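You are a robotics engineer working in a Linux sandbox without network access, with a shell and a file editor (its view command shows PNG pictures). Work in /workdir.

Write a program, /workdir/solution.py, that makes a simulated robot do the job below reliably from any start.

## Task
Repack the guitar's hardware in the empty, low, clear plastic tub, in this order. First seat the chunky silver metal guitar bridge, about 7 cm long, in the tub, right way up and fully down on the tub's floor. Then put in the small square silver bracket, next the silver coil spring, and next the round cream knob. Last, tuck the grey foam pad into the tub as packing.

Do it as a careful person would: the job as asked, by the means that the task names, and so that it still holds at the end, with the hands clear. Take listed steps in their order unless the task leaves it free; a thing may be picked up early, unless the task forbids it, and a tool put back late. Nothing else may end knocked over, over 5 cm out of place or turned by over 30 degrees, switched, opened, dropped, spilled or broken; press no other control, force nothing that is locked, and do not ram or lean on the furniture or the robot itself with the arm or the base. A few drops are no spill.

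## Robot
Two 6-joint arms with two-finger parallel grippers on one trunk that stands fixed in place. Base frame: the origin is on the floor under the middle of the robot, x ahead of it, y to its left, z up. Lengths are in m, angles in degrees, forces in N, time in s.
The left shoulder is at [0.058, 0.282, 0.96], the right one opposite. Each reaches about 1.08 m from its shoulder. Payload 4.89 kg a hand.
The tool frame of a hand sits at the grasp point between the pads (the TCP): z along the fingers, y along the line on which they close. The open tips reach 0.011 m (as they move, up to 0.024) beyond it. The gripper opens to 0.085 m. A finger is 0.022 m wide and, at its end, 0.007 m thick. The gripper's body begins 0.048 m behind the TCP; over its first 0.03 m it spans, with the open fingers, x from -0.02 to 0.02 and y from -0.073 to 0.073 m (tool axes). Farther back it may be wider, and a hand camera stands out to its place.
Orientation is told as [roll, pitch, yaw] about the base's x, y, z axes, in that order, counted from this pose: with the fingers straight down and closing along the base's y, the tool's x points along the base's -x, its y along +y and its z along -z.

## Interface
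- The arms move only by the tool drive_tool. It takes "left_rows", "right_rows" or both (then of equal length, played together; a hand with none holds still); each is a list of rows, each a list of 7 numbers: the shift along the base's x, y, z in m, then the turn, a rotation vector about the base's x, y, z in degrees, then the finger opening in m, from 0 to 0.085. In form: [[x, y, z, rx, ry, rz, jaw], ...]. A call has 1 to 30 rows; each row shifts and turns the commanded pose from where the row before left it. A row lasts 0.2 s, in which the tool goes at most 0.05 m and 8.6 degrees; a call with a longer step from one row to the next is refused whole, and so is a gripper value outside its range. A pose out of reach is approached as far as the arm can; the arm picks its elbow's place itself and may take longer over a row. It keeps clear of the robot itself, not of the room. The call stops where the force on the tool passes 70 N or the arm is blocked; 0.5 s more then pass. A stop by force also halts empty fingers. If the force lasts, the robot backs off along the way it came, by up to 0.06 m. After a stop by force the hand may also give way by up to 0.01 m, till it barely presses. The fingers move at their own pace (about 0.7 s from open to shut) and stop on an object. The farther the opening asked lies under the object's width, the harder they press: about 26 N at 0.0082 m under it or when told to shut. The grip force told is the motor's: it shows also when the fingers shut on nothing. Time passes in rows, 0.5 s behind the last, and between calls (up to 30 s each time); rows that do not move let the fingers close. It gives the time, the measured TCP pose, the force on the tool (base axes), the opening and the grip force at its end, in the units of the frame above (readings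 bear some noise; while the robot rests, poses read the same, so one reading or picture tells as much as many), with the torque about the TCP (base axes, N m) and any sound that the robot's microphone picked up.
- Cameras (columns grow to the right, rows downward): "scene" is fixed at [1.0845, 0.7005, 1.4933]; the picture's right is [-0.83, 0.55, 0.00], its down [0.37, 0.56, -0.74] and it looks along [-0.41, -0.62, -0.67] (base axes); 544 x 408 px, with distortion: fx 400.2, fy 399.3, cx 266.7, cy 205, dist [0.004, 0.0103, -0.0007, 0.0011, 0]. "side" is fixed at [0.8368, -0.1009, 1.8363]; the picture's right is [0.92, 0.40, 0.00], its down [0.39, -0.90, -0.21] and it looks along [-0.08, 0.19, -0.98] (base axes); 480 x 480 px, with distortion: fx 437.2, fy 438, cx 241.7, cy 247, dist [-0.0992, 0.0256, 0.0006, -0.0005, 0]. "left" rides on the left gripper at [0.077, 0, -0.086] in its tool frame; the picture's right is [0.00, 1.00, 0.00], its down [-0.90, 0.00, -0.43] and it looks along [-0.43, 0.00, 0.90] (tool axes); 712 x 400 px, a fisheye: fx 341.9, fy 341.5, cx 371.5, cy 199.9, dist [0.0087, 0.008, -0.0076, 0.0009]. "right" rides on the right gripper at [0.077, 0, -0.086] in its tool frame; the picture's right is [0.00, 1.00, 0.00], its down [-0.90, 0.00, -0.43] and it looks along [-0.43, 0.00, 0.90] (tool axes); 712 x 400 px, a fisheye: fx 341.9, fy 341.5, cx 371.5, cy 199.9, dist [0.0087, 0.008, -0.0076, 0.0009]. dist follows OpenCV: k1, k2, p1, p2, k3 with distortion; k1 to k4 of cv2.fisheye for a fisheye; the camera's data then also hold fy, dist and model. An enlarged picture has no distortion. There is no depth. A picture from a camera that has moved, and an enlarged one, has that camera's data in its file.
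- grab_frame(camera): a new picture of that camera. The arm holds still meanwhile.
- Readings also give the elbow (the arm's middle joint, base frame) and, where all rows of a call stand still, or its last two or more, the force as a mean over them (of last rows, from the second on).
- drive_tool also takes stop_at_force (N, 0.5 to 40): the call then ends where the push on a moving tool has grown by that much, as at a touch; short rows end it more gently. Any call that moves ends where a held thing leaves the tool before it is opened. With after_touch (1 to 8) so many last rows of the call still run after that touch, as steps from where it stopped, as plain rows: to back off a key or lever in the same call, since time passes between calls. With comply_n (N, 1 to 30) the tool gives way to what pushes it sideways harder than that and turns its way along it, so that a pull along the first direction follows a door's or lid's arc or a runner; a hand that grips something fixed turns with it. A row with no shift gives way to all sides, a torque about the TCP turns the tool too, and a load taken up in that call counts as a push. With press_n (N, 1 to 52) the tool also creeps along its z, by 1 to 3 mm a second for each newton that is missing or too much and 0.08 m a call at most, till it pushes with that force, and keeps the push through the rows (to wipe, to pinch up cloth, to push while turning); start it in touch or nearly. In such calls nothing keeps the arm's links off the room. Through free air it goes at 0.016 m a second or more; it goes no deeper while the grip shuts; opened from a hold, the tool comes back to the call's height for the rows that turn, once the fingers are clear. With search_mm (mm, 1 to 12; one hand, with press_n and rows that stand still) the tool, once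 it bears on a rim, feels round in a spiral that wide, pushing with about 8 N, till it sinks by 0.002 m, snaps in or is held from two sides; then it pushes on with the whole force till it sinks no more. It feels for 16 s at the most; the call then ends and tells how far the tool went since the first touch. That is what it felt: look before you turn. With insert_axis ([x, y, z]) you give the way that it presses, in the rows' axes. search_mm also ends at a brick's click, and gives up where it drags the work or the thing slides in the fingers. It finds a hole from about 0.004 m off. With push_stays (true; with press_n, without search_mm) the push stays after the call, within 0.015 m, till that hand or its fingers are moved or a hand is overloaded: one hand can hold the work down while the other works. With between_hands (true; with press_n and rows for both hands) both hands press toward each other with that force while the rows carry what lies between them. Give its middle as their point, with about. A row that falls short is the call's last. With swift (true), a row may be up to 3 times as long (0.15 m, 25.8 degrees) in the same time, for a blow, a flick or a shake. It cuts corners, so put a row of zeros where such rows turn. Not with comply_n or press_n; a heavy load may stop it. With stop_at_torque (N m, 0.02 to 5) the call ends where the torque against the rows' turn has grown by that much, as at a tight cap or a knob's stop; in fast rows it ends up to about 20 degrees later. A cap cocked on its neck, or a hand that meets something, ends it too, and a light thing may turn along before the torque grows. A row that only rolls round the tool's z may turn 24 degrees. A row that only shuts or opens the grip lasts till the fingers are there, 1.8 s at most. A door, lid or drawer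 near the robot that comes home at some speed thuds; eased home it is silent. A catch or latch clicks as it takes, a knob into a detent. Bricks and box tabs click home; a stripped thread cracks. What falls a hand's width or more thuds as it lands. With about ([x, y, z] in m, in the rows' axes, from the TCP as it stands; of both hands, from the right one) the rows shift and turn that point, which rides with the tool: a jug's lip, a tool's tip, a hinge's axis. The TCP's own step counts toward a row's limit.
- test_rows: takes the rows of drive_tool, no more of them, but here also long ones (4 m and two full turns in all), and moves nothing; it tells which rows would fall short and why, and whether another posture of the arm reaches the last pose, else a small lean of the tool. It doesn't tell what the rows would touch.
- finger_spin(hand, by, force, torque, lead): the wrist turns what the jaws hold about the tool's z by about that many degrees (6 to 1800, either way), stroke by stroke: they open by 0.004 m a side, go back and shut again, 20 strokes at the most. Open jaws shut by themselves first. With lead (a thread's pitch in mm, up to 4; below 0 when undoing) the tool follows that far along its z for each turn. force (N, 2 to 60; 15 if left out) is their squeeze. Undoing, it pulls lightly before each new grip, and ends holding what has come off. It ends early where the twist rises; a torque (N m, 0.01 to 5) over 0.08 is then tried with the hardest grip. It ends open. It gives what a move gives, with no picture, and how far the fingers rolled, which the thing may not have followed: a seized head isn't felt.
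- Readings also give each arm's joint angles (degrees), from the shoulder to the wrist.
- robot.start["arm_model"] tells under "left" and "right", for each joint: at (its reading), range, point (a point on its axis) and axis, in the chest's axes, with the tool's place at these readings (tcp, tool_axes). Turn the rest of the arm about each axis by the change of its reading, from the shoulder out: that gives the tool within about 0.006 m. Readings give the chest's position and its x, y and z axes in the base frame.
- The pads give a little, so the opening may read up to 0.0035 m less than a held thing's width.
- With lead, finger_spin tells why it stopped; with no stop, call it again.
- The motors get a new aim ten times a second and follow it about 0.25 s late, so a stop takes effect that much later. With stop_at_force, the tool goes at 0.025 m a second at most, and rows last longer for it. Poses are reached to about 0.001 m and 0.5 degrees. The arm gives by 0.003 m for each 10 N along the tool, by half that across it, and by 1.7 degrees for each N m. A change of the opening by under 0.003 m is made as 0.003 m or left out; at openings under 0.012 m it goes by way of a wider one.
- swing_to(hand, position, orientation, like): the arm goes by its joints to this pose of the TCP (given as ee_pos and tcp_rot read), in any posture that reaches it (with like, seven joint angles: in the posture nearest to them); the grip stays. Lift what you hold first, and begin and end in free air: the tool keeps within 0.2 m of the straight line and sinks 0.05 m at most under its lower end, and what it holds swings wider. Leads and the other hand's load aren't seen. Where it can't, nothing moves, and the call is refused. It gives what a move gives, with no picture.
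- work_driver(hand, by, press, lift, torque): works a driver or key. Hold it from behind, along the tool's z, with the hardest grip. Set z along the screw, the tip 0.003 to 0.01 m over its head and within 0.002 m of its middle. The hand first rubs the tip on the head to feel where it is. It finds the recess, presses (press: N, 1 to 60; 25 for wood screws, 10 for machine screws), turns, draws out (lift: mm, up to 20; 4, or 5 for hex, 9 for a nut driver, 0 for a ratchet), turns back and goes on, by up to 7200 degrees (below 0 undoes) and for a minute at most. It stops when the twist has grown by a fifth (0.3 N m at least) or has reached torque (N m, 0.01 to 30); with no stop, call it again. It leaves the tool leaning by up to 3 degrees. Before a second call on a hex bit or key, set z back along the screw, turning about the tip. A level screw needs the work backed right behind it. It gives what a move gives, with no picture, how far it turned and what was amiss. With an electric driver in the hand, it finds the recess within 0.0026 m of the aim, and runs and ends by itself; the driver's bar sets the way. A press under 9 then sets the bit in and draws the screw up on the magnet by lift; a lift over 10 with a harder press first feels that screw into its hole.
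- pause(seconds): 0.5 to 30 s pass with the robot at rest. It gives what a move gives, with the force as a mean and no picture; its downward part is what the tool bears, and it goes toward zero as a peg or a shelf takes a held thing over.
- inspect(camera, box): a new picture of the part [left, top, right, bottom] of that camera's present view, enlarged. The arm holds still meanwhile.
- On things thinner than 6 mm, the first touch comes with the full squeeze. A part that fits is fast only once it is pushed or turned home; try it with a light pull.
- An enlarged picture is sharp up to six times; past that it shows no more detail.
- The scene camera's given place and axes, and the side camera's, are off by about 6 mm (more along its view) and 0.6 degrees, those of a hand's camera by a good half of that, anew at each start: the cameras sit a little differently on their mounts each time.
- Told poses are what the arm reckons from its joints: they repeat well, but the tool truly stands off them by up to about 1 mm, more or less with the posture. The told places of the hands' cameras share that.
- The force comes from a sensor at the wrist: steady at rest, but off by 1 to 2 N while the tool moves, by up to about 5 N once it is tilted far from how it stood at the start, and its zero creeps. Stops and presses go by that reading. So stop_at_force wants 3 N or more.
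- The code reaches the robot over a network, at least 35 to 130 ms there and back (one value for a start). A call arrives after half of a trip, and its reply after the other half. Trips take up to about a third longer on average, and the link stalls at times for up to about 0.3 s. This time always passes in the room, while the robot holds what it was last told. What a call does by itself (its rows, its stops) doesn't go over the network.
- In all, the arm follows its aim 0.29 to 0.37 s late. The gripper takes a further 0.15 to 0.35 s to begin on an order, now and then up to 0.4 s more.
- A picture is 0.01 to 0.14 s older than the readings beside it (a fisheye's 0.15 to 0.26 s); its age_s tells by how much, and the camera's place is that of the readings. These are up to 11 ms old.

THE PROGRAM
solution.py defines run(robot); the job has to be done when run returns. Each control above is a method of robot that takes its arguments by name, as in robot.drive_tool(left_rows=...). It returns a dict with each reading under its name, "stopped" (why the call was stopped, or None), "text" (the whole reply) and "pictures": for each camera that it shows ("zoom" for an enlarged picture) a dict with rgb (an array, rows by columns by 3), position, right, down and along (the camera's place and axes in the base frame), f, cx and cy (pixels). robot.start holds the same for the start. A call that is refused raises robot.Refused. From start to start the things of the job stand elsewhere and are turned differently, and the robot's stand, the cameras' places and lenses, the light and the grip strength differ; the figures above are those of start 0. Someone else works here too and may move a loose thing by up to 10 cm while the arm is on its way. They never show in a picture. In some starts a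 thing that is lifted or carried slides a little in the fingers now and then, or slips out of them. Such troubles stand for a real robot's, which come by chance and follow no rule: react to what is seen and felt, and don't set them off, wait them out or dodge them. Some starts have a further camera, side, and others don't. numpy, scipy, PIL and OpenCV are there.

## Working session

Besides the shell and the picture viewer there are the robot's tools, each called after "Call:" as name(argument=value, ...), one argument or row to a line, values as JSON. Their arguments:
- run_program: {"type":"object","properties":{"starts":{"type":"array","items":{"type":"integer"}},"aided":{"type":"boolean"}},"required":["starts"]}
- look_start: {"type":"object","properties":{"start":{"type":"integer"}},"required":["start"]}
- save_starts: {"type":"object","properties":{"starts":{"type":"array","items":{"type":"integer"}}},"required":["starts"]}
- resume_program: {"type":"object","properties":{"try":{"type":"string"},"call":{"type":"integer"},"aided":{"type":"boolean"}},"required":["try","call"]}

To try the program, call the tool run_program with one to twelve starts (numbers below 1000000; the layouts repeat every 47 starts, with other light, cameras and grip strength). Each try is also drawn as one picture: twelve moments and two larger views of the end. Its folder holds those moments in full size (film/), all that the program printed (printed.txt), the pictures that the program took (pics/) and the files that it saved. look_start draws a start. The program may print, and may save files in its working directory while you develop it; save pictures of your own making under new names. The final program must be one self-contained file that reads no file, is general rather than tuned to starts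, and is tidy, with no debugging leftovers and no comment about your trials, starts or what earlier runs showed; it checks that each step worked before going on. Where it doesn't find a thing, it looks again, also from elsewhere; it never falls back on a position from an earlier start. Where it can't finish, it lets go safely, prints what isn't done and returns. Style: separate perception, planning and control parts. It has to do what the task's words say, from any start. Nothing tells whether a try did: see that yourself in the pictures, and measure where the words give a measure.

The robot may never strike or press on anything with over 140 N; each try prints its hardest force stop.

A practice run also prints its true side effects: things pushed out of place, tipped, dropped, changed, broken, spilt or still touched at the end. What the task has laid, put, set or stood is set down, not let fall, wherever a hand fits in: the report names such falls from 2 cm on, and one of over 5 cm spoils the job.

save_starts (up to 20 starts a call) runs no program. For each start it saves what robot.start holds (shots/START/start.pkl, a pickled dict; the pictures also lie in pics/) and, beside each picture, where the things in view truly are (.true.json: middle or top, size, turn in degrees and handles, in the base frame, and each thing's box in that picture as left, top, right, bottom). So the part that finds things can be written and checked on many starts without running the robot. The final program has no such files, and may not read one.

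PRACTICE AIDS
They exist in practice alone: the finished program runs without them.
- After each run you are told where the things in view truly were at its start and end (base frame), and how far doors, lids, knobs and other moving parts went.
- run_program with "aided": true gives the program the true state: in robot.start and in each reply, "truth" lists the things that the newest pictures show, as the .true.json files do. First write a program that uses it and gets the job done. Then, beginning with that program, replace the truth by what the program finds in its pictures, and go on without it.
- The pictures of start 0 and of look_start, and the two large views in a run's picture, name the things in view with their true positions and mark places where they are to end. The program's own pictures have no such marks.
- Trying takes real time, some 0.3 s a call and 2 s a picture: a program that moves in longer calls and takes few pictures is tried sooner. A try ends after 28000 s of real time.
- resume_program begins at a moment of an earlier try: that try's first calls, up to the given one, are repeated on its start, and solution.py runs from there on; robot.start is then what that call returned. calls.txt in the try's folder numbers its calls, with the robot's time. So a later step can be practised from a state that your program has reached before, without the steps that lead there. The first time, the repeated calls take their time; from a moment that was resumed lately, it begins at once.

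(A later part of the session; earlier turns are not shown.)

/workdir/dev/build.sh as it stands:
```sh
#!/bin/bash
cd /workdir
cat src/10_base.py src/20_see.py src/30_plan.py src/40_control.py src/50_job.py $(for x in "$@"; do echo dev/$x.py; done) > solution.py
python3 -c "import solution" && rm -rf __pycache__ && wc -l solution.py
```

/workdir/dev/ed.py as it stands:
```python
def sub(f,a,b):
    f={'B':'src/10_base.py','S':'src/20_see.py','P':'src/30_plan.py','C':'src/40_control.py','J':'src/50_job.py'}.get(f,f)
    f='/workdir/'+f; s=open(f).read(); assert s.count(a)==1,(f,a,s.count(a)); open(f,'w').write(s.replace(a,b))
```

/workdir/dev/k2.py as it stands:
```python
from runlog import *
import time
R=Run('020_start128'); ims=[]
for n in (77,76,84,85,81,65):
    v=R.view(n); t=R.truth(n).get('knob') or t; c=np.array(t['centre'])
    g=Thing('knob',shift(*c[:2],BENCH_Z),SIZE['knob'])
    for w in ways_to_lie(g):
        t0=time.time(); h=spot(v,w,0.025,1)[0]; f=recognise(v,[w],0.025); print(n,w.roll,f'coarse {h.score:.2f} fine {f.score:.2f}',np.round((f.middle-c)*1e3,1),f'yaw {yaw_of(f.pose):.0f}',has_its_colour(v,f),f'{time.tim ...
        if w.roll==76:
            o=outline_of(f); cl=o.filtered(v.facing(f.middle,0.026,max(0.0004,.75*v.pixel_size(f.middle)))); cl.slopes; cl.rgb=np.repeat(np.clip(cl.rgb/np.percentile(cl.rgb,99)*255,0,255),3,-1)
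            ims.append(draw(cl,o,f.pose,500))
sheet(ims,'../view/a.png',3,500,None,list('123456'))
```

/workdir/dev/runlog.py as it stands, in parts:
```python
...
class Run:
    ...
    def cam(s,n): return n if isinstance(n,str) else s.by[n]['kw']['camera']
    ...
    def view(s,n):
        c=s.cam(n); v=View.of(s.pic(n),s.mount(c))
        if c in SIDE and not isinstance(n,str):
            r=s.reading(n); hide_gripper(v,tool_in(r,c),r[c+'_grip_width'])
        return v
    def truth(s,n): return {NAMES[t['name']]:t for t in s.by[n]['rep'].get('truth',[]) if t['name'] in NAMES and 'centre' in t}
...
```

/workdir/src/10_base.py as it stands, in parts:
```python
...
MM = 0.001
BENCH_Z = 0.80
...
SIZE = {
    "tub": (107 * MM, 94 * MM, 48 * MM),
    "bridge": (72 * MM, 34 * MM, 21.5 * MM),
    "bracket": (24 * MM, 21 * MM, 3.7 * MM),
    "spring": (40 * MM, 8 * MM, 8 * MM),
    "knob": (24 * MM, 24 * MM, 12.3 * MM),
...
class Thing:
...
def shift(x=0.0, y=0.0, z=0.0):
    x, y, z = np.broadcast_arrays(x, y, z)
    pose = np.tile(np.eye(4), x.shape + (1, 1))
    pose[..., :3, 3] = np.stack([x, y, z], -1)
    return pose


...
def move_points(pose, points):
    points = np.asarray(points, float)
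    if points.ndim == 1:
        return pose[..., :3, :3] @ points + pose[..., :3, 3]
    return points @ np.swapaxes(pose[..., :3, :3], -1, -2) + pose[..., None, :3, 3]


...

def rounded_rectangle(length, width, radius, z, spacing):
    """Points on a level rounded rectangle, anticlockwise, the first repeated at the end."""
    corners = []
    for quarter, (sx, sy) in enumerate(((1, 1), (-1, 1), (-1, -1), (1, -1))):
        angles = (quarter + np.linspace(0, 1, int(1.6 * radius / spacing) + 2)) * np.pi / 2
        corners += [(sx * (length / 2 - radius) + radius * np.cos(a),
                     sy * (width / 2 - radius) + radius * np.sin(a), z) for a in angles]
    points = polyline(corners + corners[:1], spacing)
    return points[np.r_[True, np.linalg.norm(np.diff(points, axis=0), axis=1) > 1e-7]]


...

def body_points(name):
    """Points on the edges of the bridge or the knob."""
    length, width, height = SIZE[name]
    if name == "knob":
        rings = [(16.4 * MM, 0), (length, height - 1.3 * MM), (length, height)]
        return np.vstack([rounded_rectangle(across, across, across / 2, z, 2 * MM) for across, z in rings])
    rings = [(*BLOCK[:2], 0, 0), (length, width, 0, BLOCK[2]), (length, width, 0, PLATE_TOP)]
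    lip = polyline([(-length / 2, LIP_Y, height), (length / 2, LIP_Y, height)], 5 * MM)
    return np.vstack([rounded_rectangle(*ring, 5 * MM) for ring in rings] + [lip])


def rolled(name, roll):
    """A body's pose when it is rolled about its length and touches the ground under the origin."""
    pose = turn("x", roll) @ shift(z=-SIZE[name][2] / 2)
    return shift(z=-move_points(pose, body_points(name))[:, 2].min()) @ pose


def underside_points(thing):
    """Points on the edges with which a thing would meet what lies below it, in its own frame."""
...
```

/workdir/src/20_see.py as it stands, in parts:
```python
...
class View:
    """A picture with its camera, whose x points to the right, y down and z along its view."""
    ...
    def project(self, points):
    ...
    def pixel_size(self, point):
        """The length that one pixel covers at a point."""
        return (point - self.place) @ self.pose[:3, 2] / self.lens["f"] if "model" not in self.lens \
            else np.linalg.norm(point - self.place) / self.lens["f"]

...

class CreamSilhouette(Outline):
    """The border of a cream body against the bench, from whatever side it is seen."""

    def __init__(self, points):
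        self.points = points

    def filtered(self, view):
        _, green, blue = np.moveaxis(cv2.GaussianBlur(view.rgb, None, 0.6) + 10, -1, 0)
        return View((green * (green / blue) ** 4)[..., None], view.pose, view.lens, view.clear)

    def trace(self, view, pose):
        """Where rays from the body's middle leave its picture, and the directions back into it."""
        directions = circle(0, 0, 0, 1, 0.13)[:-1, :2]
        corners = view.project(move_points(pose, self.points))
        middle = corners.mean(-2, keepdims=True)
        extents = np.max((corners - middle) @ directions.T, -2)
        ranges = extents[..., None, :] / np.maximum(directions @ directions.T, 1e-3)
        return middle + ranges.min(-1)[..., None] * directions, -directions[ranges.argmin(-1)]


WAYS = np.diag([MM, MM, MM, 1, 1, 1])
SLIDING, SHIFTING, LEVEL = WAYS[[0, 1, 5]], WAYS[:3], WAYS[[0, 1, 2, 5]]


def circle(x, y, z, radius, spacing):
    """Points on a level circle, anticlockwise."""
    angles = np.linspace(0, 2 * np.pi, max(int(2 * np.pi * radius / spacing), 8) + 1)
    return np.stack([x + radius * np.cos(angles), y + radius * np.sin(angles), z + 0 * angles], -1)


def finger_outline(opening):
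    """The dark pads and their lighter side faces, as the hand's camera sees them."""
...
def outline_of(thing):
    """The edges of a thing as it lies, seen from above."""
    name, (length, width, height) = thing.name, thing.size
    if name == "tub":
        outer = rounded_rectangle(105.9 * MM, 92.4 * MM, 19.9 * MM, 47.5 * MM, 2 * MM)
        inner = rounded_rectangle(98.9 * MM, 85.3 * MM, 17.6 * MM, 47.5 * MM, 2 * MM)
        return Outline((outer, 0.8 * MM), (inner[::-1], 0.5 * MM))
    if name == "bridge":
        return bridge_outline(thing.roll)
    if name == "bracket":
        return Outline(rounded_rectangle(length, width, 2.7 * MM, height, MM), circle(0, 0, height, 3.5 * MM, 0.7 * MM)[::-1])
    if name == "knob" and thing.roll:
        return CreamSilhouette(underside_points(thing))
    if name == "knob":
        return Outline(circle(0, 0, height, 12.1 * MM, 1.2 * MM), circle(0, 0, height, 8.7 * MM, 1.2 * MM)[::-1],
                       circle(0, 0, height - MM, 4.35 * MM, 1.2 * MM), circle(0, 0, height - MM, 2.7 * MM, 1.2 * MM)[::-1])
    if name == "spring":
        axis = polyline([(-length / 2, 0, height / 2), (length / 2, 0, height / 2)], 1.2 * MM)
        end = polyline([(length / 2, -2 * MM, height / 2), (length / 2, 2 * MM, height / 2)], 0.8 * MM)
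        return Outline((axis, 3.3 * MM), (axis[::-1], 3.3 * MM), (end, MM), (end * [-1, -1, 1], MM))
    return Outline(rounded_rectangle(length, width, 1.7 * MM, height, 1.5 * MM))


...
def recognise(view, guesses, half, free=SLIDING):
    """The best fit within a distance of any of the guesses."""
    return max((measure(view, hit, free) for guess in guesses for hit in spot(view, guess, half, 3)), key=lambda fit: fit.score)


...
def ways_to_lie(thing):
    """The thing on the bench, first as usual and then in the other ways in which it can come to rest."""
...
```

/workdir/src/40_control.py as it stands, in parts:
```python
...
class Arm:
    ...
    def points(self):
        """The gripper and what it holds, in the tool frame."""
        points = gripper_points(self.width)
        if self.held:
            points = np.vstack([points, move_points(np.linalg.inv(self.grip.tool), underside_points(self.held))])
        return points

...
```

Call:
run_program(
  starts=[127,130,131,132,134,138],
  aided=true,
)

```text
start 127: the program ran to its end; ended at 218 s after 88 calls; force stops 0; side effects: knob is still touched; picture: runs/021_start127/film.png
truly, at the start (base frame, m): guitar bridge middle [0.813, -0.365, 0.811], turned -99.0 degrees; clear hardware tub top [0.814, -0.173, 0.803], turned 11.0 degrees; jack bracket middle [0.831, -0.293, 0.802], turned 70.0 degrees; clear hardware tub middle [0.814, -0.173, 0.824], turned 7.0 degrees; tremolo spring middle [0.947, -0.362, 0.804], turned 163.0 degrees; control knob middle [0.914, 0.07, 0.806], turned 4.0 degrees; grey foam cleaning pad middle [0.853, 0.116, 0.814]
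truly, at the end (base frame, m): guitar bridge middle [0.814, -0.173, 0.815], turned 7.0 degrees; clear hardware tub top [0.814, -0.173, 0.803], turned 11.0 degrees; jack bracket middle [0.831, -0.293, 0.802], turned 70.0 degrees; clear hardware tub middle [0.814, -0.173, 0.824], turned 7.0 degrees; tremolo spring middle [0.947, -0.362, 0.804], turned 163.0 degrees; control knob middle [0.879, 0.165, 0.863], turned -33.0 degrees; grey foam cleaning pad middle [0.852, 0.115, 0.814]; third tuning peg middle [1.098, 0.217, 0.833], turned to 0.0 degrees (shut 0.0, open 360.0); second tuning peg middle [1.098, 0.251, 0.833], turned to 0.0 degrees (shut 0.0, open 360.0); first tuning peg middle [1.098, 0.285, 0.833], turned to 0.0 degrees (shut 0.0, open 360.0); third string post middle [1.129, 0.217, 0.857], turned to 0.0 degrees (shut 0.0, open 360.0); black test probe middle [1.145, 0.08, 0.806], turned -90.0 degrees; sixth string post middle [1.171, 0.217, 0.857], turned to -0.0 degrees (shut 0.0, open 360.0); red test probe middle [1.145, 0.0, 0.806], turned -90.0 degrees; sixth tuning peg middle [1.202, 0.217, 0.833], turned to -0.0 degrees (shut 0.0, open 360.0); fifth tuning peg middle [1.202, 0.251, 0.833], turned to -0.0 degrees (shut 0.0, open 360.0)
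truly, parts that move: ink pad lid turns from 0 (shut) to 115 (open) degrees: -0 at the start, -0 to -0 on the way, -0 at the end; third tuning peg turns from 0 (shut) to 360 (open) degrees: 0 at the start, 0 to 0 on the way, 0 at the end; second tuning peg turns from 0 (shut) to 360 (open) degrees: 0 at the start, 0 to 0 on the way, 0 at the end; first tuning peg turns from 0 (shut) to 360 (open) degrees: 0 at the start, 0 to 0 on the way, 0 at the end; sixth tuning peg turns from 0 (shut) to 360 (open) degrees: -0 at the start, -0 to -0 on the way, -0 at the end; fifth tuning peg turns from 0 (shut) to 360 (open) degrees: -0 at the start, -0 to -0 on the way, -0 at the end; third string post turns from 0 (shut) to 360 (open) degrees: 0 at the start, 0 to 0 on the way, 0 at the end; sixth string post turns from 0 (shut) to 360 (open) degrees: -0 at the start, -0 to -0 on the way, -0 at the end
bridge: bridge lies elsewhere than planned | knob: tumbled x2 | knob: knob slipped out x2 | CRASH real 383 sim 218

start 130: the program ran to its end; ended at 260 s after 110 calls; force stops 0; side effects: none; picture: runs/021_start130/film.png
truly, at the start (base frame, m): guitar bridge middle [0.761, -0.089, 0.811], turned 126.0 degrees; clear hardware tub top [0.948, 0.036, 0.803], turned -136.0 degrees; jack bracket middle [0.898, -0.084, 0.802], turned -145.0 degrees; clear hardware tub middle [0.948, 0.036, 0.824], turned -140.0 degrees; tremolo spring middle [0.909, 0.382, 0.804], turned -43.0 degrees; control knob middle [0.81, 0.325, 0.806], turned -9.0 degrees; grey foam cleaning pad middle [0.702, 0.11, 0.814]; nine volt battery middle [0.815, -0.237, 0.808], turned -90.0 degrees
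truly, at the end (base frame, m): guitar bridge middle [0.947, 0.035, 0.815], turned -139.0 degrees; clear hardware tub top [0.948, 0.035, 0.803], turned -135.0 degrees; jack bracket middle [0.898, -0.084, 0.802], turned -145.0 degrees; clear hardware tub middle [0.948, 0.035, 0.824], turned -139.0 degrees; tremolo spring middle [0.909, 0.382, 0.804], turned -43.0 degrees; control knob middle [0.923, 0.017, 0.823], turned -85.0 degrees; grey foam cleaning pad middle [0.702, 0.11, 0.814]; nine volt battery middle [0.815, -0.237, 0.808], turned -90.0 degrees
truly, parts that move: third tuning peg turns from 0 (shut) to 360 (open) degrees: 0 at the start, 0 to 0 on the way, 0 at the end; second tuning peg turns from 0 (shut) to 360 (open) degrees: 0 at the start, 0 to 0 on the way, 0 at the end; first tuning peg turns from 0 (shut) to 360 (open) degrees: 0 at the start, 0 to 0 on the way, 0 at the end; sixth tuning peg turns from 0 (shut) to 360 (open) degrees: -0 at the start, -0 to -0 on the way, -0 at the end; third string post turns from 0 (shut) to 360 (open) degrees: 0 at the start, 0 to 0 on the way, 0 at the end; sixth string post turns from 0 (shut) to 360 (open) degrees: -0 at the start, -0 to -0 on the way, -0 at the end; fifth string post turns from 0 (shut) to 360 (open) degrees: -0 at the start, -0 to -0 on the way, -0 at the end; second string post turns from 0 (shut) to 360 (open) degrees: 0 at the start, 0 to 0 on the way, 0 at the end
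bridge: bridge slipped out | knob: tumbled x3 | All five things are in tub. real 429 sim 260

start 131: the program ran to its end; ended at 217 s after 95 calls; force stops 0; side effects: none; picture: runs/021_start131/film.png
truly, at the start (base frame, m): guitar bridge middle [0.96, -0.237, 0.811], turned 48.0 degrees; clear hardware tub top [0.836, -0.133, 0.803], turned -122.0 degrees; jack bracket middle [0.752, -0.203, 0.802], turned 54.0 degrees; clear hardware tub middle [0.836, -0.133, 0.824], turned -126.0 degrees; tremolo spring middle [0.998, -0.142, 0.804], turned -59.0 degrees; control knob middle [0.793, 0.041, 0.806], turned -105.0 degrees; grey foam cleaning pad middle [0.834, 0.308, 0.814]; nine volt battery middle [0.865, -0.407, 0.808], turned -90.0 degrees
truly, at the end (base frame, m): guitar bridge middle [0.835, -0.132, 0.815], turned 54.0 degrees; clear hardware tub top [0.836, -0.133, 0.803], turned -122.0 degrees; jack bracket middle [0.752, -0.203, 0.802], turned 54.0 degrees; clear hardware tub middle [0.836, -0.133, 0.824], turned -126.0 degrees; tremolo spring middle [0.998, -0.142, 0.804], turned -59.0 degrees; control knob middle [0.818, -0.159, 0.823], turned 160.0 degrees; grey foam cleaning pad middle [0.834, 0.308, 0.814]; nine volt battery middle [0.865, -0.407, 0.808], turned -90.0 degrees
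truly, parts that move: ink pad lid turns from 0 (shut) to 115 (open) degrees: -0 at the start, -0 to -0 on the way, -0 at the end; control plate volume knob turns from 0 (shut) to 300 (open) degrees: 0 at the start, 0 to 0 on the way, 0 at the end; third tuning peg turns from 0 (shut) to 360 (open) degrees: 0 at the start, 0 to 0 on the way, 0 at the end; second tuning peg turns from 0 (shut) to 360 (open) degrees: 0 at the start, 0 to 0 on the way, 0 at the end; first tuning peg turns from 0 (shut) to 360 (open) degrees: 0 at the start, 0 to 0 on the way, 0 at the end; third string post turns from 0 (shut) to 360 (open) degrees: 0 at the start, 0 to 0 on the way, 0 at the end; second string post turns from 0 (shut) to 360 (open) degrees: 0 at the start, 0 to 0 on the way, 0 at the end; sixth tuning peg turns from 0 (shut) to 360 (open) degrees: -0 at the start, -0 to -0 on the way, -0 at the end
knob: tumbled x3 | knob: fingers missed knob | All five things are in tub. real 351 sim 217

start 132: the program ran to its end; ended at 242 s after 109 calls; force stops 0; side effects: knob on the floor; picture: runs/021_start132/film.png
truly, at the start (base frame, m): guitar bridge middle [1.011, -0.174, 0.811], turned 91.0 degrees; clear hardware tub top [0.954, 0.011, 0.803], turned 158.0 degrees; jack bracket middle [0.858, -0.022, 0.802], turned 78.0 degrees; clear hardware tub middle [0.954, 0.011, 0.824], turned 154.0 degrees; tremolo spring middle [0.819, -0.1, 0.804], turned -94.0 degrees; control knob middle [0.824, 0.079, 0.806], turned 112.0 degrees; grey foam cleaning pad middle [0.812, 0.197, 0.814]
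truly, at the end (base frame, m): guitar bridge middle [0.954, 0.011, 0.815], turned 154.0 degrees; clear hardware tub top [0.954, 0.011, 0.803], turned 158.0 degrees; jack bracket middle [0.858, -0.022, 0.802], turned 78.0 degrees; clear hardware tub middle [0.954, 0.011, 0.824], turned 154.0 degrees; tremolo spring middle [0.819, -0.1, 0.804], turned -94.0 degrees; control knob middle [0.256, 0.081, 0.01], turned -100.0 degrees; grey foam cleaning pad middle [0.812, 0.197, 0.814]
truly, parts that move: control plate tone knob turns from 0 (shut) to 300 (open) degrees: 0 at the start, 0 to 0 on the way, 0 at the end; third tuning peg turns from 0 (shut) to 360 (open) degrees: 0 at the start, 0 to 0 on the way, 0 at the end; second tuning peg turns from 0 (shut) to 360 (open) degrees: 0 at the start, 0 to 0 on the way, 0 at the end; first tuning peg turns from 0 (shut) to 360 (open) degrees: 0 at the start, 0 to 0 on the way, 0 at the end; fifth string post turns from 0 (shut) to 360 (open) degrees: -0 at the start, -0 to -0 on the way, -0 at the end; sixth tuning peg turns from 0 (shut) to 360 (open) degrees: -0 at the start, -0 to -0 on the way, -0 at the end; fifth tuning peg turns from 0 (shut) to 360 (open) degrees: -0 at the start, -0 to -0 on the way, -0 at the end; sixth string post turns from 0 (shut) to 360 (open) degrees: -0 at the start, -0 to -0 on the way, -0 at the end
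knob: tumbled x2 | Stopped, as knob is nowhere to be seen. Not packed real 415 sim 242

start 134: the program ran to its end; ended at 172 s after 73 calls; force stops 0; side effects: knob on the floor; picture: runs/021_start134/film.png
truly, at the start (base frame, m): guitar bridge middle [0.968, -0.081, 0.811], turned 167.0 degrees; clear hardware tub top [0.995, 0.047, 0.803], turned -176.0 degrees; jack bracket middle [0.903, -0.299, 0.802], turned -132.0 degrees; clear hardware tub middle [0.995, 0.047, 0.824], turned -180.0 degrees; tremolo spring middle [0.972, 0.31, 0.804], turned -75.0 degrees; control knob middle [0.829, 0.313, 0.806], turned -8.0 degrees; grey foam cleaning pad middle [0.803, 0.093, 0.814]
truly, at the end (base frame, m): guitar bridge middle [0.993, 0.046, 0.815], turned -180.0 degrees; clear hardware tub top [0.995, 0.047, 0.803], turned -176.0 degrees; jack bracket middle [0.903, -0.299, 0.802], turned -132.0 degrees; clear hardware tub middle [0.995, 0.047, 0.824], turned -180.0 degrees; tremolo spring middle [0.972, 0.31, 0.804], turned -75.0 degrees; grey foam cleaning pad middle [0.803, 0.093, 0.814]
truly, parts that move: control plate volume knob turns from 0 (shut) to 300 (open) degrees: 0 at the start, 0 to 0 on the way, 0 at the end; control plate tone knob turns from 0 (shut) to 300 (open) degrees: 0 at the start, 0 to 0 on the way, 0 at the end; third tuning peg turns from 0 (shut) to 360 (open) degrees: 0 at the start, 0 to 0 on the way, 0 at the end; second tuning peg turns from 0 (shut) to 360 (open) degrees: 0 at the start, 0 to 0 on the way, 0 at the end; sixth tuning peg turns from 0 (shut) to 360 (open) degrees: -0 at the start, -0 to -0 on the way, -0 at the end; first tuning peg turns from 0 (shut) to 360 (open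) degrees: 0 at the start, 0 to 0 on the way, 0 at the end; fifth tuning peg turns from 0 (shut) to 360 (open) degrees: -0 at the start, -0 to -0 on the way, -0 at the end; fourth tuning peg turns from 0 (shut) to 360 (open) degrees: -0 at the start, -0 to -0 on the way, -0 at the end
knob: tumbled | Stopped, as knob is nowhere to be seen. Not packed real 318 sim 172

start 138: the program ran to its end; ended at 259 s after 121 calls; force stops 0; side effects: none; picture: runs/021_start138/film.png
truly, at the start (base frame, m): guitar bridge middle [0.76, -0.266, 0.811], turned -48.0 degrees; clear hardware tub top [0.826, -0.005, 0.803], turned 37.0 degrees; jack bracket middle [0.726, -0.059, 0.802], turned 71.0 degrees; clear hardware tub middle [0.826, -0.005, 0.824], turned 33.0 degrees; tremolo spring middle [0.841, 0.208, 0.804], turned -109.0 degrees; control knob middle [0.696, -0.104, 0.806], turned 31.0 degrees; grey foam cleaning pad middle [0.708, 0.107, 0.814]
truly, at the end (base frame, m): guitar bridge middle [0.815, 0.01, 0.815], turned 33.0 degrees; clear hardware tub top [0.816, 0.01, 0.803], turned 37.0 degrees; jack bracket middle [0.726, -0.059, 0.802], turned 71.0 degrees; clear hardware tub middle [0.816, 0.01, 0.824], turned 33.0 degrees; tremolo spring middle [0.841, 0.208, 0.804], turned -109.0 degrees; control knob middle [0.792, -0.009, 0.823], turned 107.0 degrees; grey foam cleaning pad middle [0.708, 0.107, 0.814]
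truly, parts that move: third tuning peg turns from 0 (shut) to 360 (open) degrees: 0 at the start, 0 to 0 on the way, 0 at the end; third string post turns from 0 (shut) to 360 (open) degrees: 0 at the start, 0 to 0 on the way, 0 at the end; second tuning peg turns from 0 (shut) to 360 (open) degrees: 0 at the start, 0 to 0 on the way, 0 at the end; first tuning peg turns from 0 (shut) to 360 (open) degrees: 0 at the start, 0 to 0 on the way, 0 at the end; sixth tuning peg turns from 0 (shut) to 360 (open) degrees: -0 at the start, -0 to -0 on the way, -0 at the end; control plate tone knob turns from 0 (shut) to 300 (open) degrees: 0 at the start, 0 to 0 on the way, 0 at the end; second string post turns from 0 (shut) to 360 (open) degrees: 0 at the start, 0 to 0 on the way, 0 at the end
knob: tumbled x3 | knob: knob slipped out | All five things are in tub. real 436 sim 259
```

```bash
cd /workdir; for s in 127 130 131 132 134 138; do echo == $s; sed -n '/pack(knob)/,$p' runs/021_start$s/trace.txt | grep -vE "^      #|^pack|^account|^examine|^put_in|let_go|lower|tub\[|^set_down" | sed "s/'name': 'control knob', //; s/'size.*'yaw/'yaw/; s/, 'foot.*//" | cut -c1-150 | head -48; done
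```

```text
== 127
take(Pick(right knob[915.5  68.9 800. ] y15 t0.0 s0.94 [err [ 1.5 -1.1  0.1] yaw 11.0 @27] w24 lean40 c6))
  look_closely -> (knob[914.5  71.1 800. ] y15 t0.0 s0.94 [err [0.5 1.1 0.1] yaw 11.0 @29], .)
  close_on -> True
TUMBLE 90
LANDED {'centre': [0.877, 0.075, 0.81], 'yaw': -155.0, 'tilt': 76
knob: tumbled
  look_closely -> (knob[877.  75. 800.] y-12 ROLL76 t0.0 s0.73 [err [-0.  0.  2.] yaw -37.4 @40], .)
relay(right)
take(Pick(left knob[877.  75. 800.] y-12 ROLL76 t0.0 s0.73 [err [-0.  0.  2.] yaw -37.4 @41] w24 lean0 c19))
  look_closely -> (knob[876.1  76.5 800. ] y-12 ROLL76 t0.0 s0.63 [err [-0.9  1.5  2. ] yaw -36.8 @44], .)
  close_on -> True
knob: the knob slipped out
  look_closely -> (None, None)
search(knob)
  look_closely -> (knob[944.9 185.5 800. ] y92 ROLL76 t0.0 s0.73 [err [-2.1 -0.5  2. ] yaw -4.1 @59], .)
take(Pick(left knob[944.9 185.5 800. ] y92 ROLL76 t0.0 s0.73 [err [-2.1 -0.5  2. ] yaw -4.1 @59] w24 lean40 c6))
  look_closely -> (knob[946.1 185.8 800. ] y98 ROLL76 t0.0 s0.76 [err [-0.9 -0.2  2. ] yaw 1.9 @61], .)
  close_on -> True
TUMBLE 90
LANDED {'centre': [0.869, 0.172, 0.806], 'yaw': -27.0, 'tilt': 180
knob: tumbled
  look_closely -> (knob[869.6 172.4 800. ] y158 ROLL180 t0.0 s0.83 [err [0.6 0.4 0.1] yaw 5.1 @72], .)
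take(Pick(left knob[869.6 172.4 800. ] y8 ROLL180 t0.0 s0.83 [err [0.6 0.4 0.1] yaw 35.1 @72] w18 lean20 c2))
  look_closely -> (knob[868.9 172.1 800. ] y8 ROLL180 t0.0 s0.82 [err [-0.1  0.1  0.1] yaw 35.1 @74], .)
  close_on -> True
knob: the knob slipped out
  look_closely -> (knob[878.8 166.3 800. ] y8 ROLL180 t0.0 s0.82 [err [-0.2  0.3  0.1] yaw 40.9 @82], .)
take(Pick(left knob[878.8 166.3 800. ] y8 ROLL180 t0.0 s0.82 [err [-0.2  0.3  0.1] yaw 40.9 @82] w18 lean20 c2))
  look_closely -> (knob[878.6 166.  800. ] y8 ROLL180 t0.0 s0.82 [err [-0.4 -0.   0.1] yaw 40.9 @84], .)
  close_on -> True
Traceback (most recent call last):
  File "solution.py", line 1673, in run
    try: _run(spy)
         ~~~~^^^^^
  File "solution.py", line 1613, in run
    job.pack_all()
    ~~~~~~~~~~~~^^
  File "solution.py", line 1588, in pack_all
    self.step(name)
    ~~~~~~~~~^^^^^^
  File "solution.py", line 1582, in step
    return self.pack(name)
           ~~~~~~~~~^^^^^^
  File "solution.py", line 1659, in g
    r=f(*a,**k)
  File "solution.py", line 1568, in pack
    self.put_in(self.take(direct.pick), direct.drop)
    ~~~~~~~~~~~^^^^^^^^^^^^^^^^^^^^^^^^^^^^^^^^^^^^^
== 130
take(Pick(left knob[808.5 321.7 800. ] y0 t0.0 s0.95 [err [-1.5 -3.3  0.1] yaw 9.0 @34] w24 lean40 c6))
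  look_closely -> (knob[809.4 324.6 800. ] y0 t0.0 s0.95 [err [-0.6 -0.4  0.1] yaw 9.0 @37], .)
  close_on -> True
TUMBLE 90
LANDED {'centre': [0.867, 0.081, 0.81], 'yaw': 174.0, 'tilt': 76
knob: tumbled
  look_closely -> (None, None)
search(knob)
  look_closely -> (None, None)
  _search -> knob[863.7  77.5 800. ] y-5 ROLL76 t0.0 s0.69 [err [-3.3 -3.5  2. ] yaw 1.4 @59]
  look_closely -> (knob[866.6  80.8 800. ] y-5 ROLL76 t0.0 s0.71 [err [-0.4 -0.2  2. ] yaw 1.0 @61], .)
take(Pick(left knob[866.6  80.8 800. ] y-5 ROLL76 t0.0 s0.71 [err [-0.4 -0.2  2. ] yaw 1.0 @61] w24 lean40 c6))
  look_closely -> (knob[868.1  82.3 800. ] y-2 ROLL76 t0.0 s0.66 [err [1.1 1.3 2. ] yaw 3.7 @63], .)
  close_on -> True
TUMBLE 90
LANDED {'centre': [0.832, -0.01, 0.81], 'yaw': -159.0, 'tilt': 76
knob: tumbled
  look_closely -> (knob[833.2 -11.7 800. ] y-14 ROLL76 t0.0 s0.66 [err [ 1.2 -1.7  2. ] yaw -35.2 @76], .)
take(Pick(left knob[833.2 -11.7 800. ] y-14 ROLL76 t0.0 s0.66 [err [ 1.2 -1.7  2. ] yaw -35.2 @76] w24 lean15 c2))
  look_closely -> (knob[833.5  -9.5 800. ] y-19 ROLL76 t0.0 s0.67 [err [1.5 0.5 2. ] yaw -39.5 @79], .)
  close_on -> True
TUMBLE 60
LANDED {'centre': [0.963, 0.145, 0.806], 'yaw': -132.0, 'tilt': 0
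knob: tumbled
  look_closely -> (knob[963.5 144.5 800. ] y176 t0.0 s0.91 [err [ 0.5 -0.5  0.1] yaw -51.6 @90], .)
take(Pick(left knob[963.5 144.5 800. ] y-19 t0.0 s0.91 [err [ 0.5 -0.5  0.1] yaw -66.6 @90] w24 lean30 c3))
  look_closely -> (knob[962.6 145.9 800. ] y-19 t0.0 s0.95 [err [-0.4  0.9  0.1] yaw -66.6 @92], .)
  close_on -> True
  close_on -> False
  look_closely -> (None, None)
note_packed(knob[922.1  15.8 816.5] y25 t0.0 s0.00 [err [-0.9 -1.2 -0.3] yaw -70.0 @109])
All five things are in the tub.
withdraw()
== 131
take(Pick(right knob[795.5  41.4 800. ] y30 t0.0 s0.97 [err [2.5 0.4 0.1] yaw -45.0 @24] w24 lean40 c6))
  look_closely -> (knob[793.4  41.2 800. ] y30 t0.0 s0.95 [err [0.4 0.2 0.1] yaw -45.0 @26], .)
  close_on -> True
TUMBLE 90
LANDED {'centre': [0.77, 0.116, 0.806], 'yaw': 123.0, 'tilt': 180
knob: tumbled
  look_closely -> (knob[770.7 116.1 800. ] y-93 ROLL180 t0.0 s0.83 [err [0.7 0.1 0.1] yaw -35.8 @39], .)
take(Pick(right knob[770.7 116.1 800. ] y27 ROLL180 t0.0 s0.83 [err [0.7 0.1 0.1] yaw 84.2 @39] w18 lean40 c6))
  look_closely -> (knob[770.9 116.5 800. ] y27 ROLL180 t0.0 s0.81 [err [0.9 0.5 0.1] yaw 84.2 @41], .)
  close_on -> True
knob: the fingers missed the knob
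  look_closely -> (knob[770.8 116.7 800. ] y27 ROLL180 t0.0 s0.81 [err [0.8 0.7 0.1] yaw 84.2 @48], .)
take(Pick(right knob[770.8 116.7 800. ] y-63 ROLL180 t0.0 s0.81 [err [0.8 0.7 0.1] yaw -5.8 @48] w18 lean40 c6))
  look_closely -> (knob[770.1 116.1 800. ] y-63 ROLL180 t0.0 s0.83 [err [0.1 0.1 0.1] yaw -5.8 @50], .)
  close_on -> True
TUMBLE -90
LANDED {'centre': [0.815, 0.127, 0.81], 'yaw': -4.0, 'tilt': 76
knob: tumbled
  look_closely -> (knob[814.9 126.9 800. ] y-172 ROLL76 t0.0 s0.64 [err [-0.1 -0.1  2. ] yaw 12.3 @63], .)
take(Pick(right knob[814.9 126.9 800. ] y-172 ROLL76 t0.0 s0.64 [err [-0.1 -0.1  2. ] yaw 12.3 @63] w24 lean25 c3))
  look_closely -> (knob[815.  127.3 800. ] y-175 ROLL76 t0.0 s0.67 [err [-0.   0.3  2. ] yaw 9.5 @65], .)
  close_on -> True
TUMBLE 70
LANDED {'centre': [0.86, -0.008, 0.806], 'yaw': 124.0, 'tilt': 0
knob: tumbled
  look_closely -> (knob[859.9  -8.5 800. ] y5 t0.0 s0.97 [err [-0.1 -0.5  0.1] yaw 61.4 @77], .)
take(Pick(right knob[859.9  -8.5 800. ] y20 t0.0 s0.97 [err [-0.1 -0.5  0.1] yaw 76.4 @77] w24 lean5 c1))
  look_closely -> (knob[859.9  -8.3 800. ] y20 t0.0 s0.96 [err [-0.1 -0.3  0.1] yaw 76.4 @79], .)
  close_on -> True
  close_on -> False
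  look_closely -> (None, None)
note_packed(knob[ 819.9 -159.   816.5] y54 t0.0 s0.00 [err [ 1.9 -0.  -0.3] yaw 73.8 @94])
All five things are in the tub.
withdraw()
== 132
take(Pick(left knob[826.5  77.4 800. ] y-15 t0.0 s0.96 [err [ 2.5 -1.6  0.1] yaw 53.0 @41] w24 lean40 c6))
  look_closely -> (knob[825.3  78.3 800. ] y-15 t0.0 s0.94 [err [ 1.3 -0.7  0.1] yaw 53.0 @43], .)
  close_on -> True
TUMBLE 90
LANDED {'centre': [0.842, 0.111, 0.806], 'yaw': -44.0, 'tilt': 0
knob: tumbled
  look_closely -> (None, None)
search(knob)
  look_closely -> (knob[841.1 111.3 800. ] y-5 t0.0 s0.96 [err [-0.9  0.3  0.1] yaw 38.5 @59], .)
take(Pick(left knob[841.1 111.3 800. ] y-5 t0.0 s0.96 [err [-0.9  0.3  0.1] yaw 38.5 @59] w24 lean40 c6))
  look_closely -> (knob[842.8 110.9 800. ] y-5 t0.0 s0.95 [err [ 0.8 -0.1  0.1] yaw 38.5 @61], .)
  close_on -> True
TUMBLE 90
LANDED {'centre': [0.256, 0.081, 0.01], 'yaw': -100.0, 'tilt': 76
knob: tumbled
  look_closely -> (None, None)
search(knob)
  look_closely -> (None, None)
  _search -> None
  _search -> None
  _search -> None
  _search -> None
  _search -> None
  _search -> None
Stopped, as the knob is nowhere to be seen. Not packed: knob.
withdraw()
== 134
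take(Pick(left knob[830.7 309.7 800. ] y0 t0.0 s0.95 [err [ 1.7 -3.3  0.1] yaw 8.0 @23] w24 lean40 c6))
  look_closely -> (knob[829.9 313.1 800. ] y0 t0.0 s0.95 [err [0.9 0.1 0.1] yaw 8.0 @25], .)
  close_on -> True
TUMBLE 90
LANDED {'centre': [-0.687, -0.078, 0.022], 'yaw': 52.0, 'tilt': 84
knob: tumbled
  look_closely -> (None, None)
search(knob)
  look_closely -> (None, None)
  _search -> None
  _search -> None
  _search -> None
  _search -> None
  _search -> None
  _search -> None
Stopped, as the knob is nowhere to be seen. Not packed: knob.
withdraw()
== 138
take(Pick(right knob[ 693.9 -104.   800. ] y15 t0.0 s0.97 [err [-2.1 -0.   0.1] yaw -16.0 @23] w24 lean40 c6))
  look_closely -> (knob[ 694.7 -104.8  800. ] y15 t0.0 s0.93 [err [-1.3 -0.8  0.1] yaw -16.0 @25], .)
  close_on -> True
TUMBLE 90
LANDED {'centre': [0.853, -0.049, 0.806], 'yaw': 56.0, 'tilt': 180
knob: tumbled
  look_closely -> (knob[852.5 -47.5 800. ] y-12 ROLL180 t0.0 s0.83 [err [-0.5  1.5  0.1] yaw -68.3 @35], .)
make_room(knob[852.5 -47.5 800. ] y-12 ROLL180 t0.0 s0.83 [err [-0.5  1.5  0.1] yaw -68.3 @35])
shove_tub(knob[852.5 -47.5 800. ] y-12 ROLL180 t0.0 s0.83 [err [-0.5  1.5  0.1] yaw -68.3 @35])
take(Pick(right knob[852.5 -47.5 800. ] y108 ROLL180 t0.0 s0.83 [err [-0.5  1.5  0.1] yaw 51.7 @45] w18 lean40 c9))
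  look_closely -> (knob[853.4 -49.6 800. ] y108 ROLL180 t0.0 s0.78 [err [ 0.4 -0.6  0.1] yaw 51.7 @48], .)
  close_on -> True
TUMBLE 90
LANDED {'centre': [0.933, -0.202, 0.806], 'yaw': 65.0, 'tilt': 0
knob: tumbled
  look_closely -> (None, None)
search(knob)
  look_closely -> (knob[ 932.4 -202.1  800. ] y-131 t0.0 s0.96 [err [-0.6 -0.1  0.1] yaw -15.7 @66], .)
take(Pick(right knob[ 932.4 -202.1  800. ] y4 t0.0 s0.96 [err [-0.6 -0.1  0.1] yaw -60.7 @66] w24 lean5 c1))
  look_closely -> (knob[ 931.8 -202.4  800. ] y4 t0.0 s0.96 [err [-1.2 -0.4  0.1] yaw -60.7 @68], .)
  close_on -> True
TUMBLE 50
LANDED {'centre': [0.932, -0.162, 0.806], 'yaw': 75.0, 'tilt': 180
knob: tumbled
  look_closely -> (None, None)
search(knob)
  look_closely -> (None, None)
  _search -> knob[ 930.1 -160.8  800. ] y-70 ROLL180 t0.0 s0.83 [err [-1.9  1.2  0.1] yaw 34.7 @87]
  look_closely -> (knob[ 930.7 -162.   800. ] y-70 ROLL180 t0.0 s0.83 [err [-1.3 -0.   0.1] yaw 34.7 @89], .)
take(Pick(right knob[ 930.7 -162.   800. ] y5 ROLL180 t0.0 s0.83 [err [-1.3 -0.   0.1] yaw -70.3 @89] w18 lean5 c1))
  look_closely -> (knob[ 931.  -161.9  800. ] y5 ROLL180 t0.0 s0.83 [err [-1.   0.1  0.1] yaw -70.3 @91], .)
  close_on -> True
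knob: the knob slipped out
  look_closely -> (knob[874.4 -99.6 800. ] y-78 ROLL180 t0.0 s0.83 [err [-0.6 -0.6  0.1] yaw 14.4 @103], .)
take(Pick(right knob[874.4 -99.6 800. ] y12 ROLL180 t0.0 s0.83 [err [-0.6 -0.6  0.1] yaw -75.6 @103] w18 lean0 c0))
  look_closely -> (knob[874.  -99.1 800. ] y12 ROLL180 t0.0 s0.83 [err [-1.  -0.1  0.1] yaw -75.6 @105], .)
  close_on -> True
  close_on -> False
  look_closely -> (None, None)
note_packed(knob[791.8  -9.1 816.5] y34 ROLL180 t0.0 s0.00 [err [-0.2 -0.1 -0.3] yaw -72.6 @120])
All five things are in the tub.
withdraw()
```

```bash
cd /workdir; tail -8 runs/021_start127/trace.txt; for s in 127 130 131 138; do echo == $s; grep -A9 "^take.*ROLL" runs/021_start$s/trace.txt | grep -E "^take| j[0-9]+ .* g[12][0-9]|slipped|left the" | cut -c1-130; done
cd dev; cat > e12.py <<'E'
from ed import sub
sub('B','''    if name == "knob":
        rings = [(16.4 * MM, 0), (length, height - 1.3 * MM), (length, height)]
        return np.vstack([rounded_rectangle(across, across, across / 2, z, 2 * MM) for across, z in rings])
''','''    if name == "knob":
        return np.vstack(knob_parts())
''')
sub('B','''def body_points(name):
''','''def knob_parts():
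    """Points on the edges of the knob's tapered body, and on those of its flange."""
    height = SIZE["knob"][2]
    parts = [((8.2 * MM, 0), (9.4 * MM, height)), ((12.1 * MM, height - 1.3 * MM), (12.1 * MM, height))]
    return [np.vstack([circle(0, 0, z, radius, 2 * MM) for radius, z in rings]) for rings in parts]


def body_points(name):
''')
circ='''def circle(x, y, z, radius, spacing):
    """Points on a level circle, anticlockwise."""
    angles = np.linspace(0, 2 * np.pi, max(int(2 * np.pi * radius / spacing), 8) + 1)
    return np.stack([x + radius * np.cos(angles), y + radius * np.sin(angles), z + 0 * angles], -1)


'''
sub('S',circ,'')
sub('B','def rounded_rectangle(',circ+'def rounded_rectangle(')
s=open('../src/20_see.py').read(); a=s.index('class CreamSilhouette'); b=s.index('WAYS = ')
s=s[:a]+'''class CreamSilhouette(Outline):
    """The border of a cream body of convex parts against the bench, from whatever side it is seen."""

    def __init__(self, parts):
        self.parts, self.points = parts, np.vstack(parts)

    def filtered(self, view):
        _, green, blue = np.moveaxis(cv2.GaussianBlur(view.rgb, None, 0.6) + 10, -1, 0)
        return View((green * (green / blue) ** 4)[..., None], view.pose, view.lens, view.clear)

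    def trace(self, view, pose):
        """Where rays from the body's middle last leave its picture, and the directions back into it."""
        rays = circle(0, 0, 0, 1, 0.133)[:-1, :2]
        middle, cosines = view.project(move_points(pose, self.points.mean(0)))[..., None, :], rays @ rays.T
        ranges = normals = 0
        for part in self.parts:
            limits = np.max((view.project(move_points(pose, part)) - middle) @ rays.T, -2)[..., None, :] / cosines
            entries, exits = np.where(cosines < 0, limits, -np.inf), np.where(cosines > 0, limits, np.inf)
            farther = exits.min(-1) > np.maximum(entries.max(-1), ranges)
            ranges = np.where(farther, exits.min(-1), ranges)
            normals = np.where(farther[..., None], -rays[exits.argmin(-1)], normals)
        return middle + ranges[..., None] * rays, normals


'''+s[b:]
open('../src/20_see.py','w').write(s)
sub('S','CreamSilhouette(underside_points(thing))','CreamSilhouette([move_points(rolled(name, thing.roll), part) for part in knob_parts()])')
E
python3 e12.py; python3 k2.py | grep -v " 0 coarse"
cat > k3.py <<'E'
from runlog import *
for d in sorted(glob.glob('/workdir/runs/021_*')):
    R=Run(os.path.basename(d))
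    for n in R.file:
        if R.by[n]['name']!='inspect': continue
        t=R.truth(n).get('knob')
        if not t or not 0.8<t['centre'][2]<0.815 or t['tilt']==0 and n%4: continue
        v=R.view(n); c=np.array(t['centre']); px=v.project(c)
        if np.abs(px/np.array(v.clear.shape[::-1])-0.5).max()>0.25 or v.pixel_size(c)>0.0004: continue
        g=Thing('knob',shift(*c[:2],BENCH_Z),SIZE['knob']); fs=[recognise(v,[w],0.025) for w in ways_to_lie(g)]; f=max(fs,key=lambda f:f.score)
        print(d[-3:],n,R.cam(n),'tilt',t['tilt'],' '.join(f'{x.score:.2f}' for x in fs),np.round((f.middle-c)[:2]*1e3,1),flush=True)
E
python3 k3.py
```

```text
    self.put_in(self.take(direct.pick), direct.drop)
    ~~~~~~~~~~~^^^^^^^^^^^^^^^^^^^^^^^^^^^^^^^^^^^^^
  File "solution.py", line 1703, in _put_in_tumbling
    print("TUMBLE", best[2])
                    ~~~~^^^
TypeError: 'NoneType' object is not subscriptable

CRASH
== 127
take(Pick(left knob[877.  75. 800.] y-12 ROLL76 t0.0 s0.73 [err [-0.  0.  2.] yaw -37.4 @41] w24 lean0 c19))
take(Pick(left knob[944.9 185.5 800. ] y92 ROLL76 t0.0 s0.73 [err [-2.1 -0.5  2. ] yaw -4.1 @59] w24 lean40 c6))
take(Pick(left knob[869.6 172.4 800. ] y8 ROLL180 t0.0 s0.83 [err [0.6 0.4 0.1] yaw 35.1 @72] w18 lean20 c2))
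      #78 t199 l 8r d[ 0  0 56] j6 -> [863.8 170.9 885.9] w6.4 g0.0 f[-1.2, 0.4, 0.0] stopped in row 8 (left hand): the held thing
take(Pick(left knob[878.8 166.3 800. ] y8 ROLL180 t0.0 s0.82 [err [-0.2  0.3  0.1] yaw 40.9 @82] w18 lean20 c2))
== 130
take(Pick(left knob[866.6  80.8 800. ] y-5 ROLL76 t0.0 s0.71 [err [-0.4 -0.2  2. ] yaw 1.0 @61] w24 lean40 c6))
take(Pick(left knob[833.2 -11.7 800. ] y-14 ROLL76 t0.0 s0.66 [err [ 1.2 -1.7  2. ] yaw -35.2 @76] w24 lean15 c2))
== 131
take(Pick(right knob[770.7 116.1 800. ] y27 ROLL180 t0.0 s0.83 [err [0.7 0.1 0.1] yaw 84.2 @39] w18 lean40 c6))
take(Pick(right knob[770.8 116.7 800. ] y-63 ROLL180 t0.0 s0.81 [err [0.8 0.7 0.1] yaw -5.8 @48] w18 lean40 c6))
take(Pick(right knob[814.9 126.9 800. ] y-172 ROLL76 t0.0 s0.64 [err [-0.1 -0.1  2. ] yaw 12.3 @63] w24 lean25 c3))
== 138
take(Pick(right knob[852.5 -47.5 800. ] y108 ROLL180 t0.0 s0.83 [err [-0.5  1.5  0.1] yaw 51.7 @45] w18 lean40 c9))
      #52 t134 r 3r d[0 0 0] j6 -> [856.  -57.4 828.1] w20.0 g25.2 f[-1.0, 1.0, -1.5]  
take(Pick(right knob[ 930.7 -162.   800. ] y5 ROLL180 t0.0 s0.83 [err [-1.3 -0.   0.1] yaw -70.3 @89] w18 lean5 c1))
      #94 t213 r 3r d[0 0 0] j6 -> [ 929.2 -161.7  828.9] w19.1 g25.2 f[0.0, 0.0, 0.3]  
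      #95 t215 r 8r d[ 0  0 55] j6 -> [ 929.  -161.7  883.7] w19.1 g25.0 f[-0.3, 0.0, -0.3]  
take(Pick(right knob[874.4 -99.6 800. ] y12 ROLL180 t0.0 s0.83 [err [-0.6 -0.6  0.1] yaw -75.6 @103] w18 lean0 c0))
      #108 t235 r 3r d[0 0 0] j6 -> [873.9 -98.7 828.1] w20.0 g25.3 f[0.4, -0.1, 0.8]  
      #109 t237 r 8r d[ 0  0 55] j6 -> [873.9 -98.9 882.7] w20.0 g24.9 f[0.3, 0.1, -0.1]  
77 180 coarse 0.79 fine 0.41 [ 8.8 -4.6 -3.9] yaw 0 True 0.10s
77 76 coarse 0.95 fine 0.73 [-3.7 -0.2  2. ] yaw 38 True 0.33s
76 180 coarse 0.82 fine 0.41 [ 8.4 -4.5 -3.9] yaw 0 True 0.08s
76 76 coarse 0.93 fine 0.69 [-3.8 -0.5  2. ] yaw 39 True 0.30s
84 180 coarse 0.91 fine 0.42 [-6.5 -1.6 -3.9] yaw 0 True 0.06s
84 76 coarse 0.94 fine 0.73 [-12.6   0.3   2. ] yaw 47 True 0.11s
85 180 coarse 0.74 fine 0.49 [-11.5  -0.1  -3.9] yaw 0 True 0.07s
85 76 coarse 0.81 fine 0.52 [-9. -0.  2.] yaw 49 True 0.13s
81 180 coarse 0.38 fine 0.32 [ 8.4 -5.8 -3.9] yaw 0 True 0.12s
81 76 coarse 0.48 fine 0.62 [-0.4 -0.9  2. ] yaw 37 True 0.32s
65 180 coarse 0.71 fine 0.23 [9.1 5.7 0.1] yaw 0 False 0.11s
65 76 coarse 0.90 fine 0.64 [-5.4 -2.8  6. ] yaw 121 True 0.35s
127 40 right tilt 76 0.21 0.35 0.79 [0.  0.1]
127 44 left tilt 76 0.18 0.25 0.78 [-0.6  1.5]
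127 59 left tilt 76 0.14 0.40 0.77 [-2.5 -0.5]
127 61 left tilt 76 0.28 0.42 0.76 [-1.1 -0.2]
127 72 left tilt 180 0.27 0.83 0.40 [0.6 0.4]
127 74 left tilt 180 0.33 0.82 0.58 [0.1 0.1]
127 82 left tilt 180 0.32 0.82 0.59 [-0.   0.3]
127 84 left tilt 180 0.34 0.82 0.57 [-0.2 -0. ]
130 57 side tilt 76 0.17 0.31 0.80 [-5.1  2.1]
130 61 left tilt 76 0.16 0.27 0.79 [-0.5 -0.1]
130 63 left tilt 76 0.27 0.38 0.70 [1.1 1.6]
130 76 left tilt 76 0.12 0.11 0.74 [ 0.9 -1.5]
130 79 left tilt 76 0.19 0.13 0.74 [1.7 0.6]
130 92 left tilt 0 0.95 0.19 0.67 [-0.4  0.9]
131 39 right tilt 180 0.36 0.82 0.82 [ 2.8 -2. ]
131 41 right tilt 180 0.31 0.81 0.38 [1.2 0.6]
131 48 right tilt 180 0.31 0.82 0.44 [1.1 0.8]
131 50 right tilt 180 0.21 0.83 0.40 [0.1 0.1]
131 63 right tilt 76 0.16 0.30 0.70 [-0.2 -0.3]
131 65 right tilt 76 0.19 0.34 0.71 [0. 0.]
138 37 right tilt 180 0.35 0.81 0.58 [-0.4  0.8]
138 45 right tilt 180 0.35 0.75 0.61 [-0.5  1.1]
138 48 right tilt 180 0.29 0.81 0.34 [ 0.3 -0.4]
138 68 right tilt 0 0.96 0.51 0.56 [-1.2 -0.4]
138 87 side tilt 180 0.55 0.83 0.64 [-0.1 -0.6]
138 89 right tilt 180 0.38 0.83 0.56 [-1.3 -0. ]
138 91 right tilt 180 0.36 0.82 0.66 [-1.   0.1]
138 103 right tilt 180 0.36 0.82 0.69 [-0.4 -0.6]
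138 105 right tilt 180 0.38 0.83 0.60 [-1.  -0.1]
```

```bash
cd /workdir/dev; python3 - <<'E'
from ed import sub
sub('P','faces = [(0, 18 * MM, 0, (3 * MM, height), 3 * MM, 0)]','faces = [(0, 20 * MM, 0, (3 * MM, height), 3.5 * MM, 0)]')
E
./build.sh spy
```

```text
1687 solution.py
```

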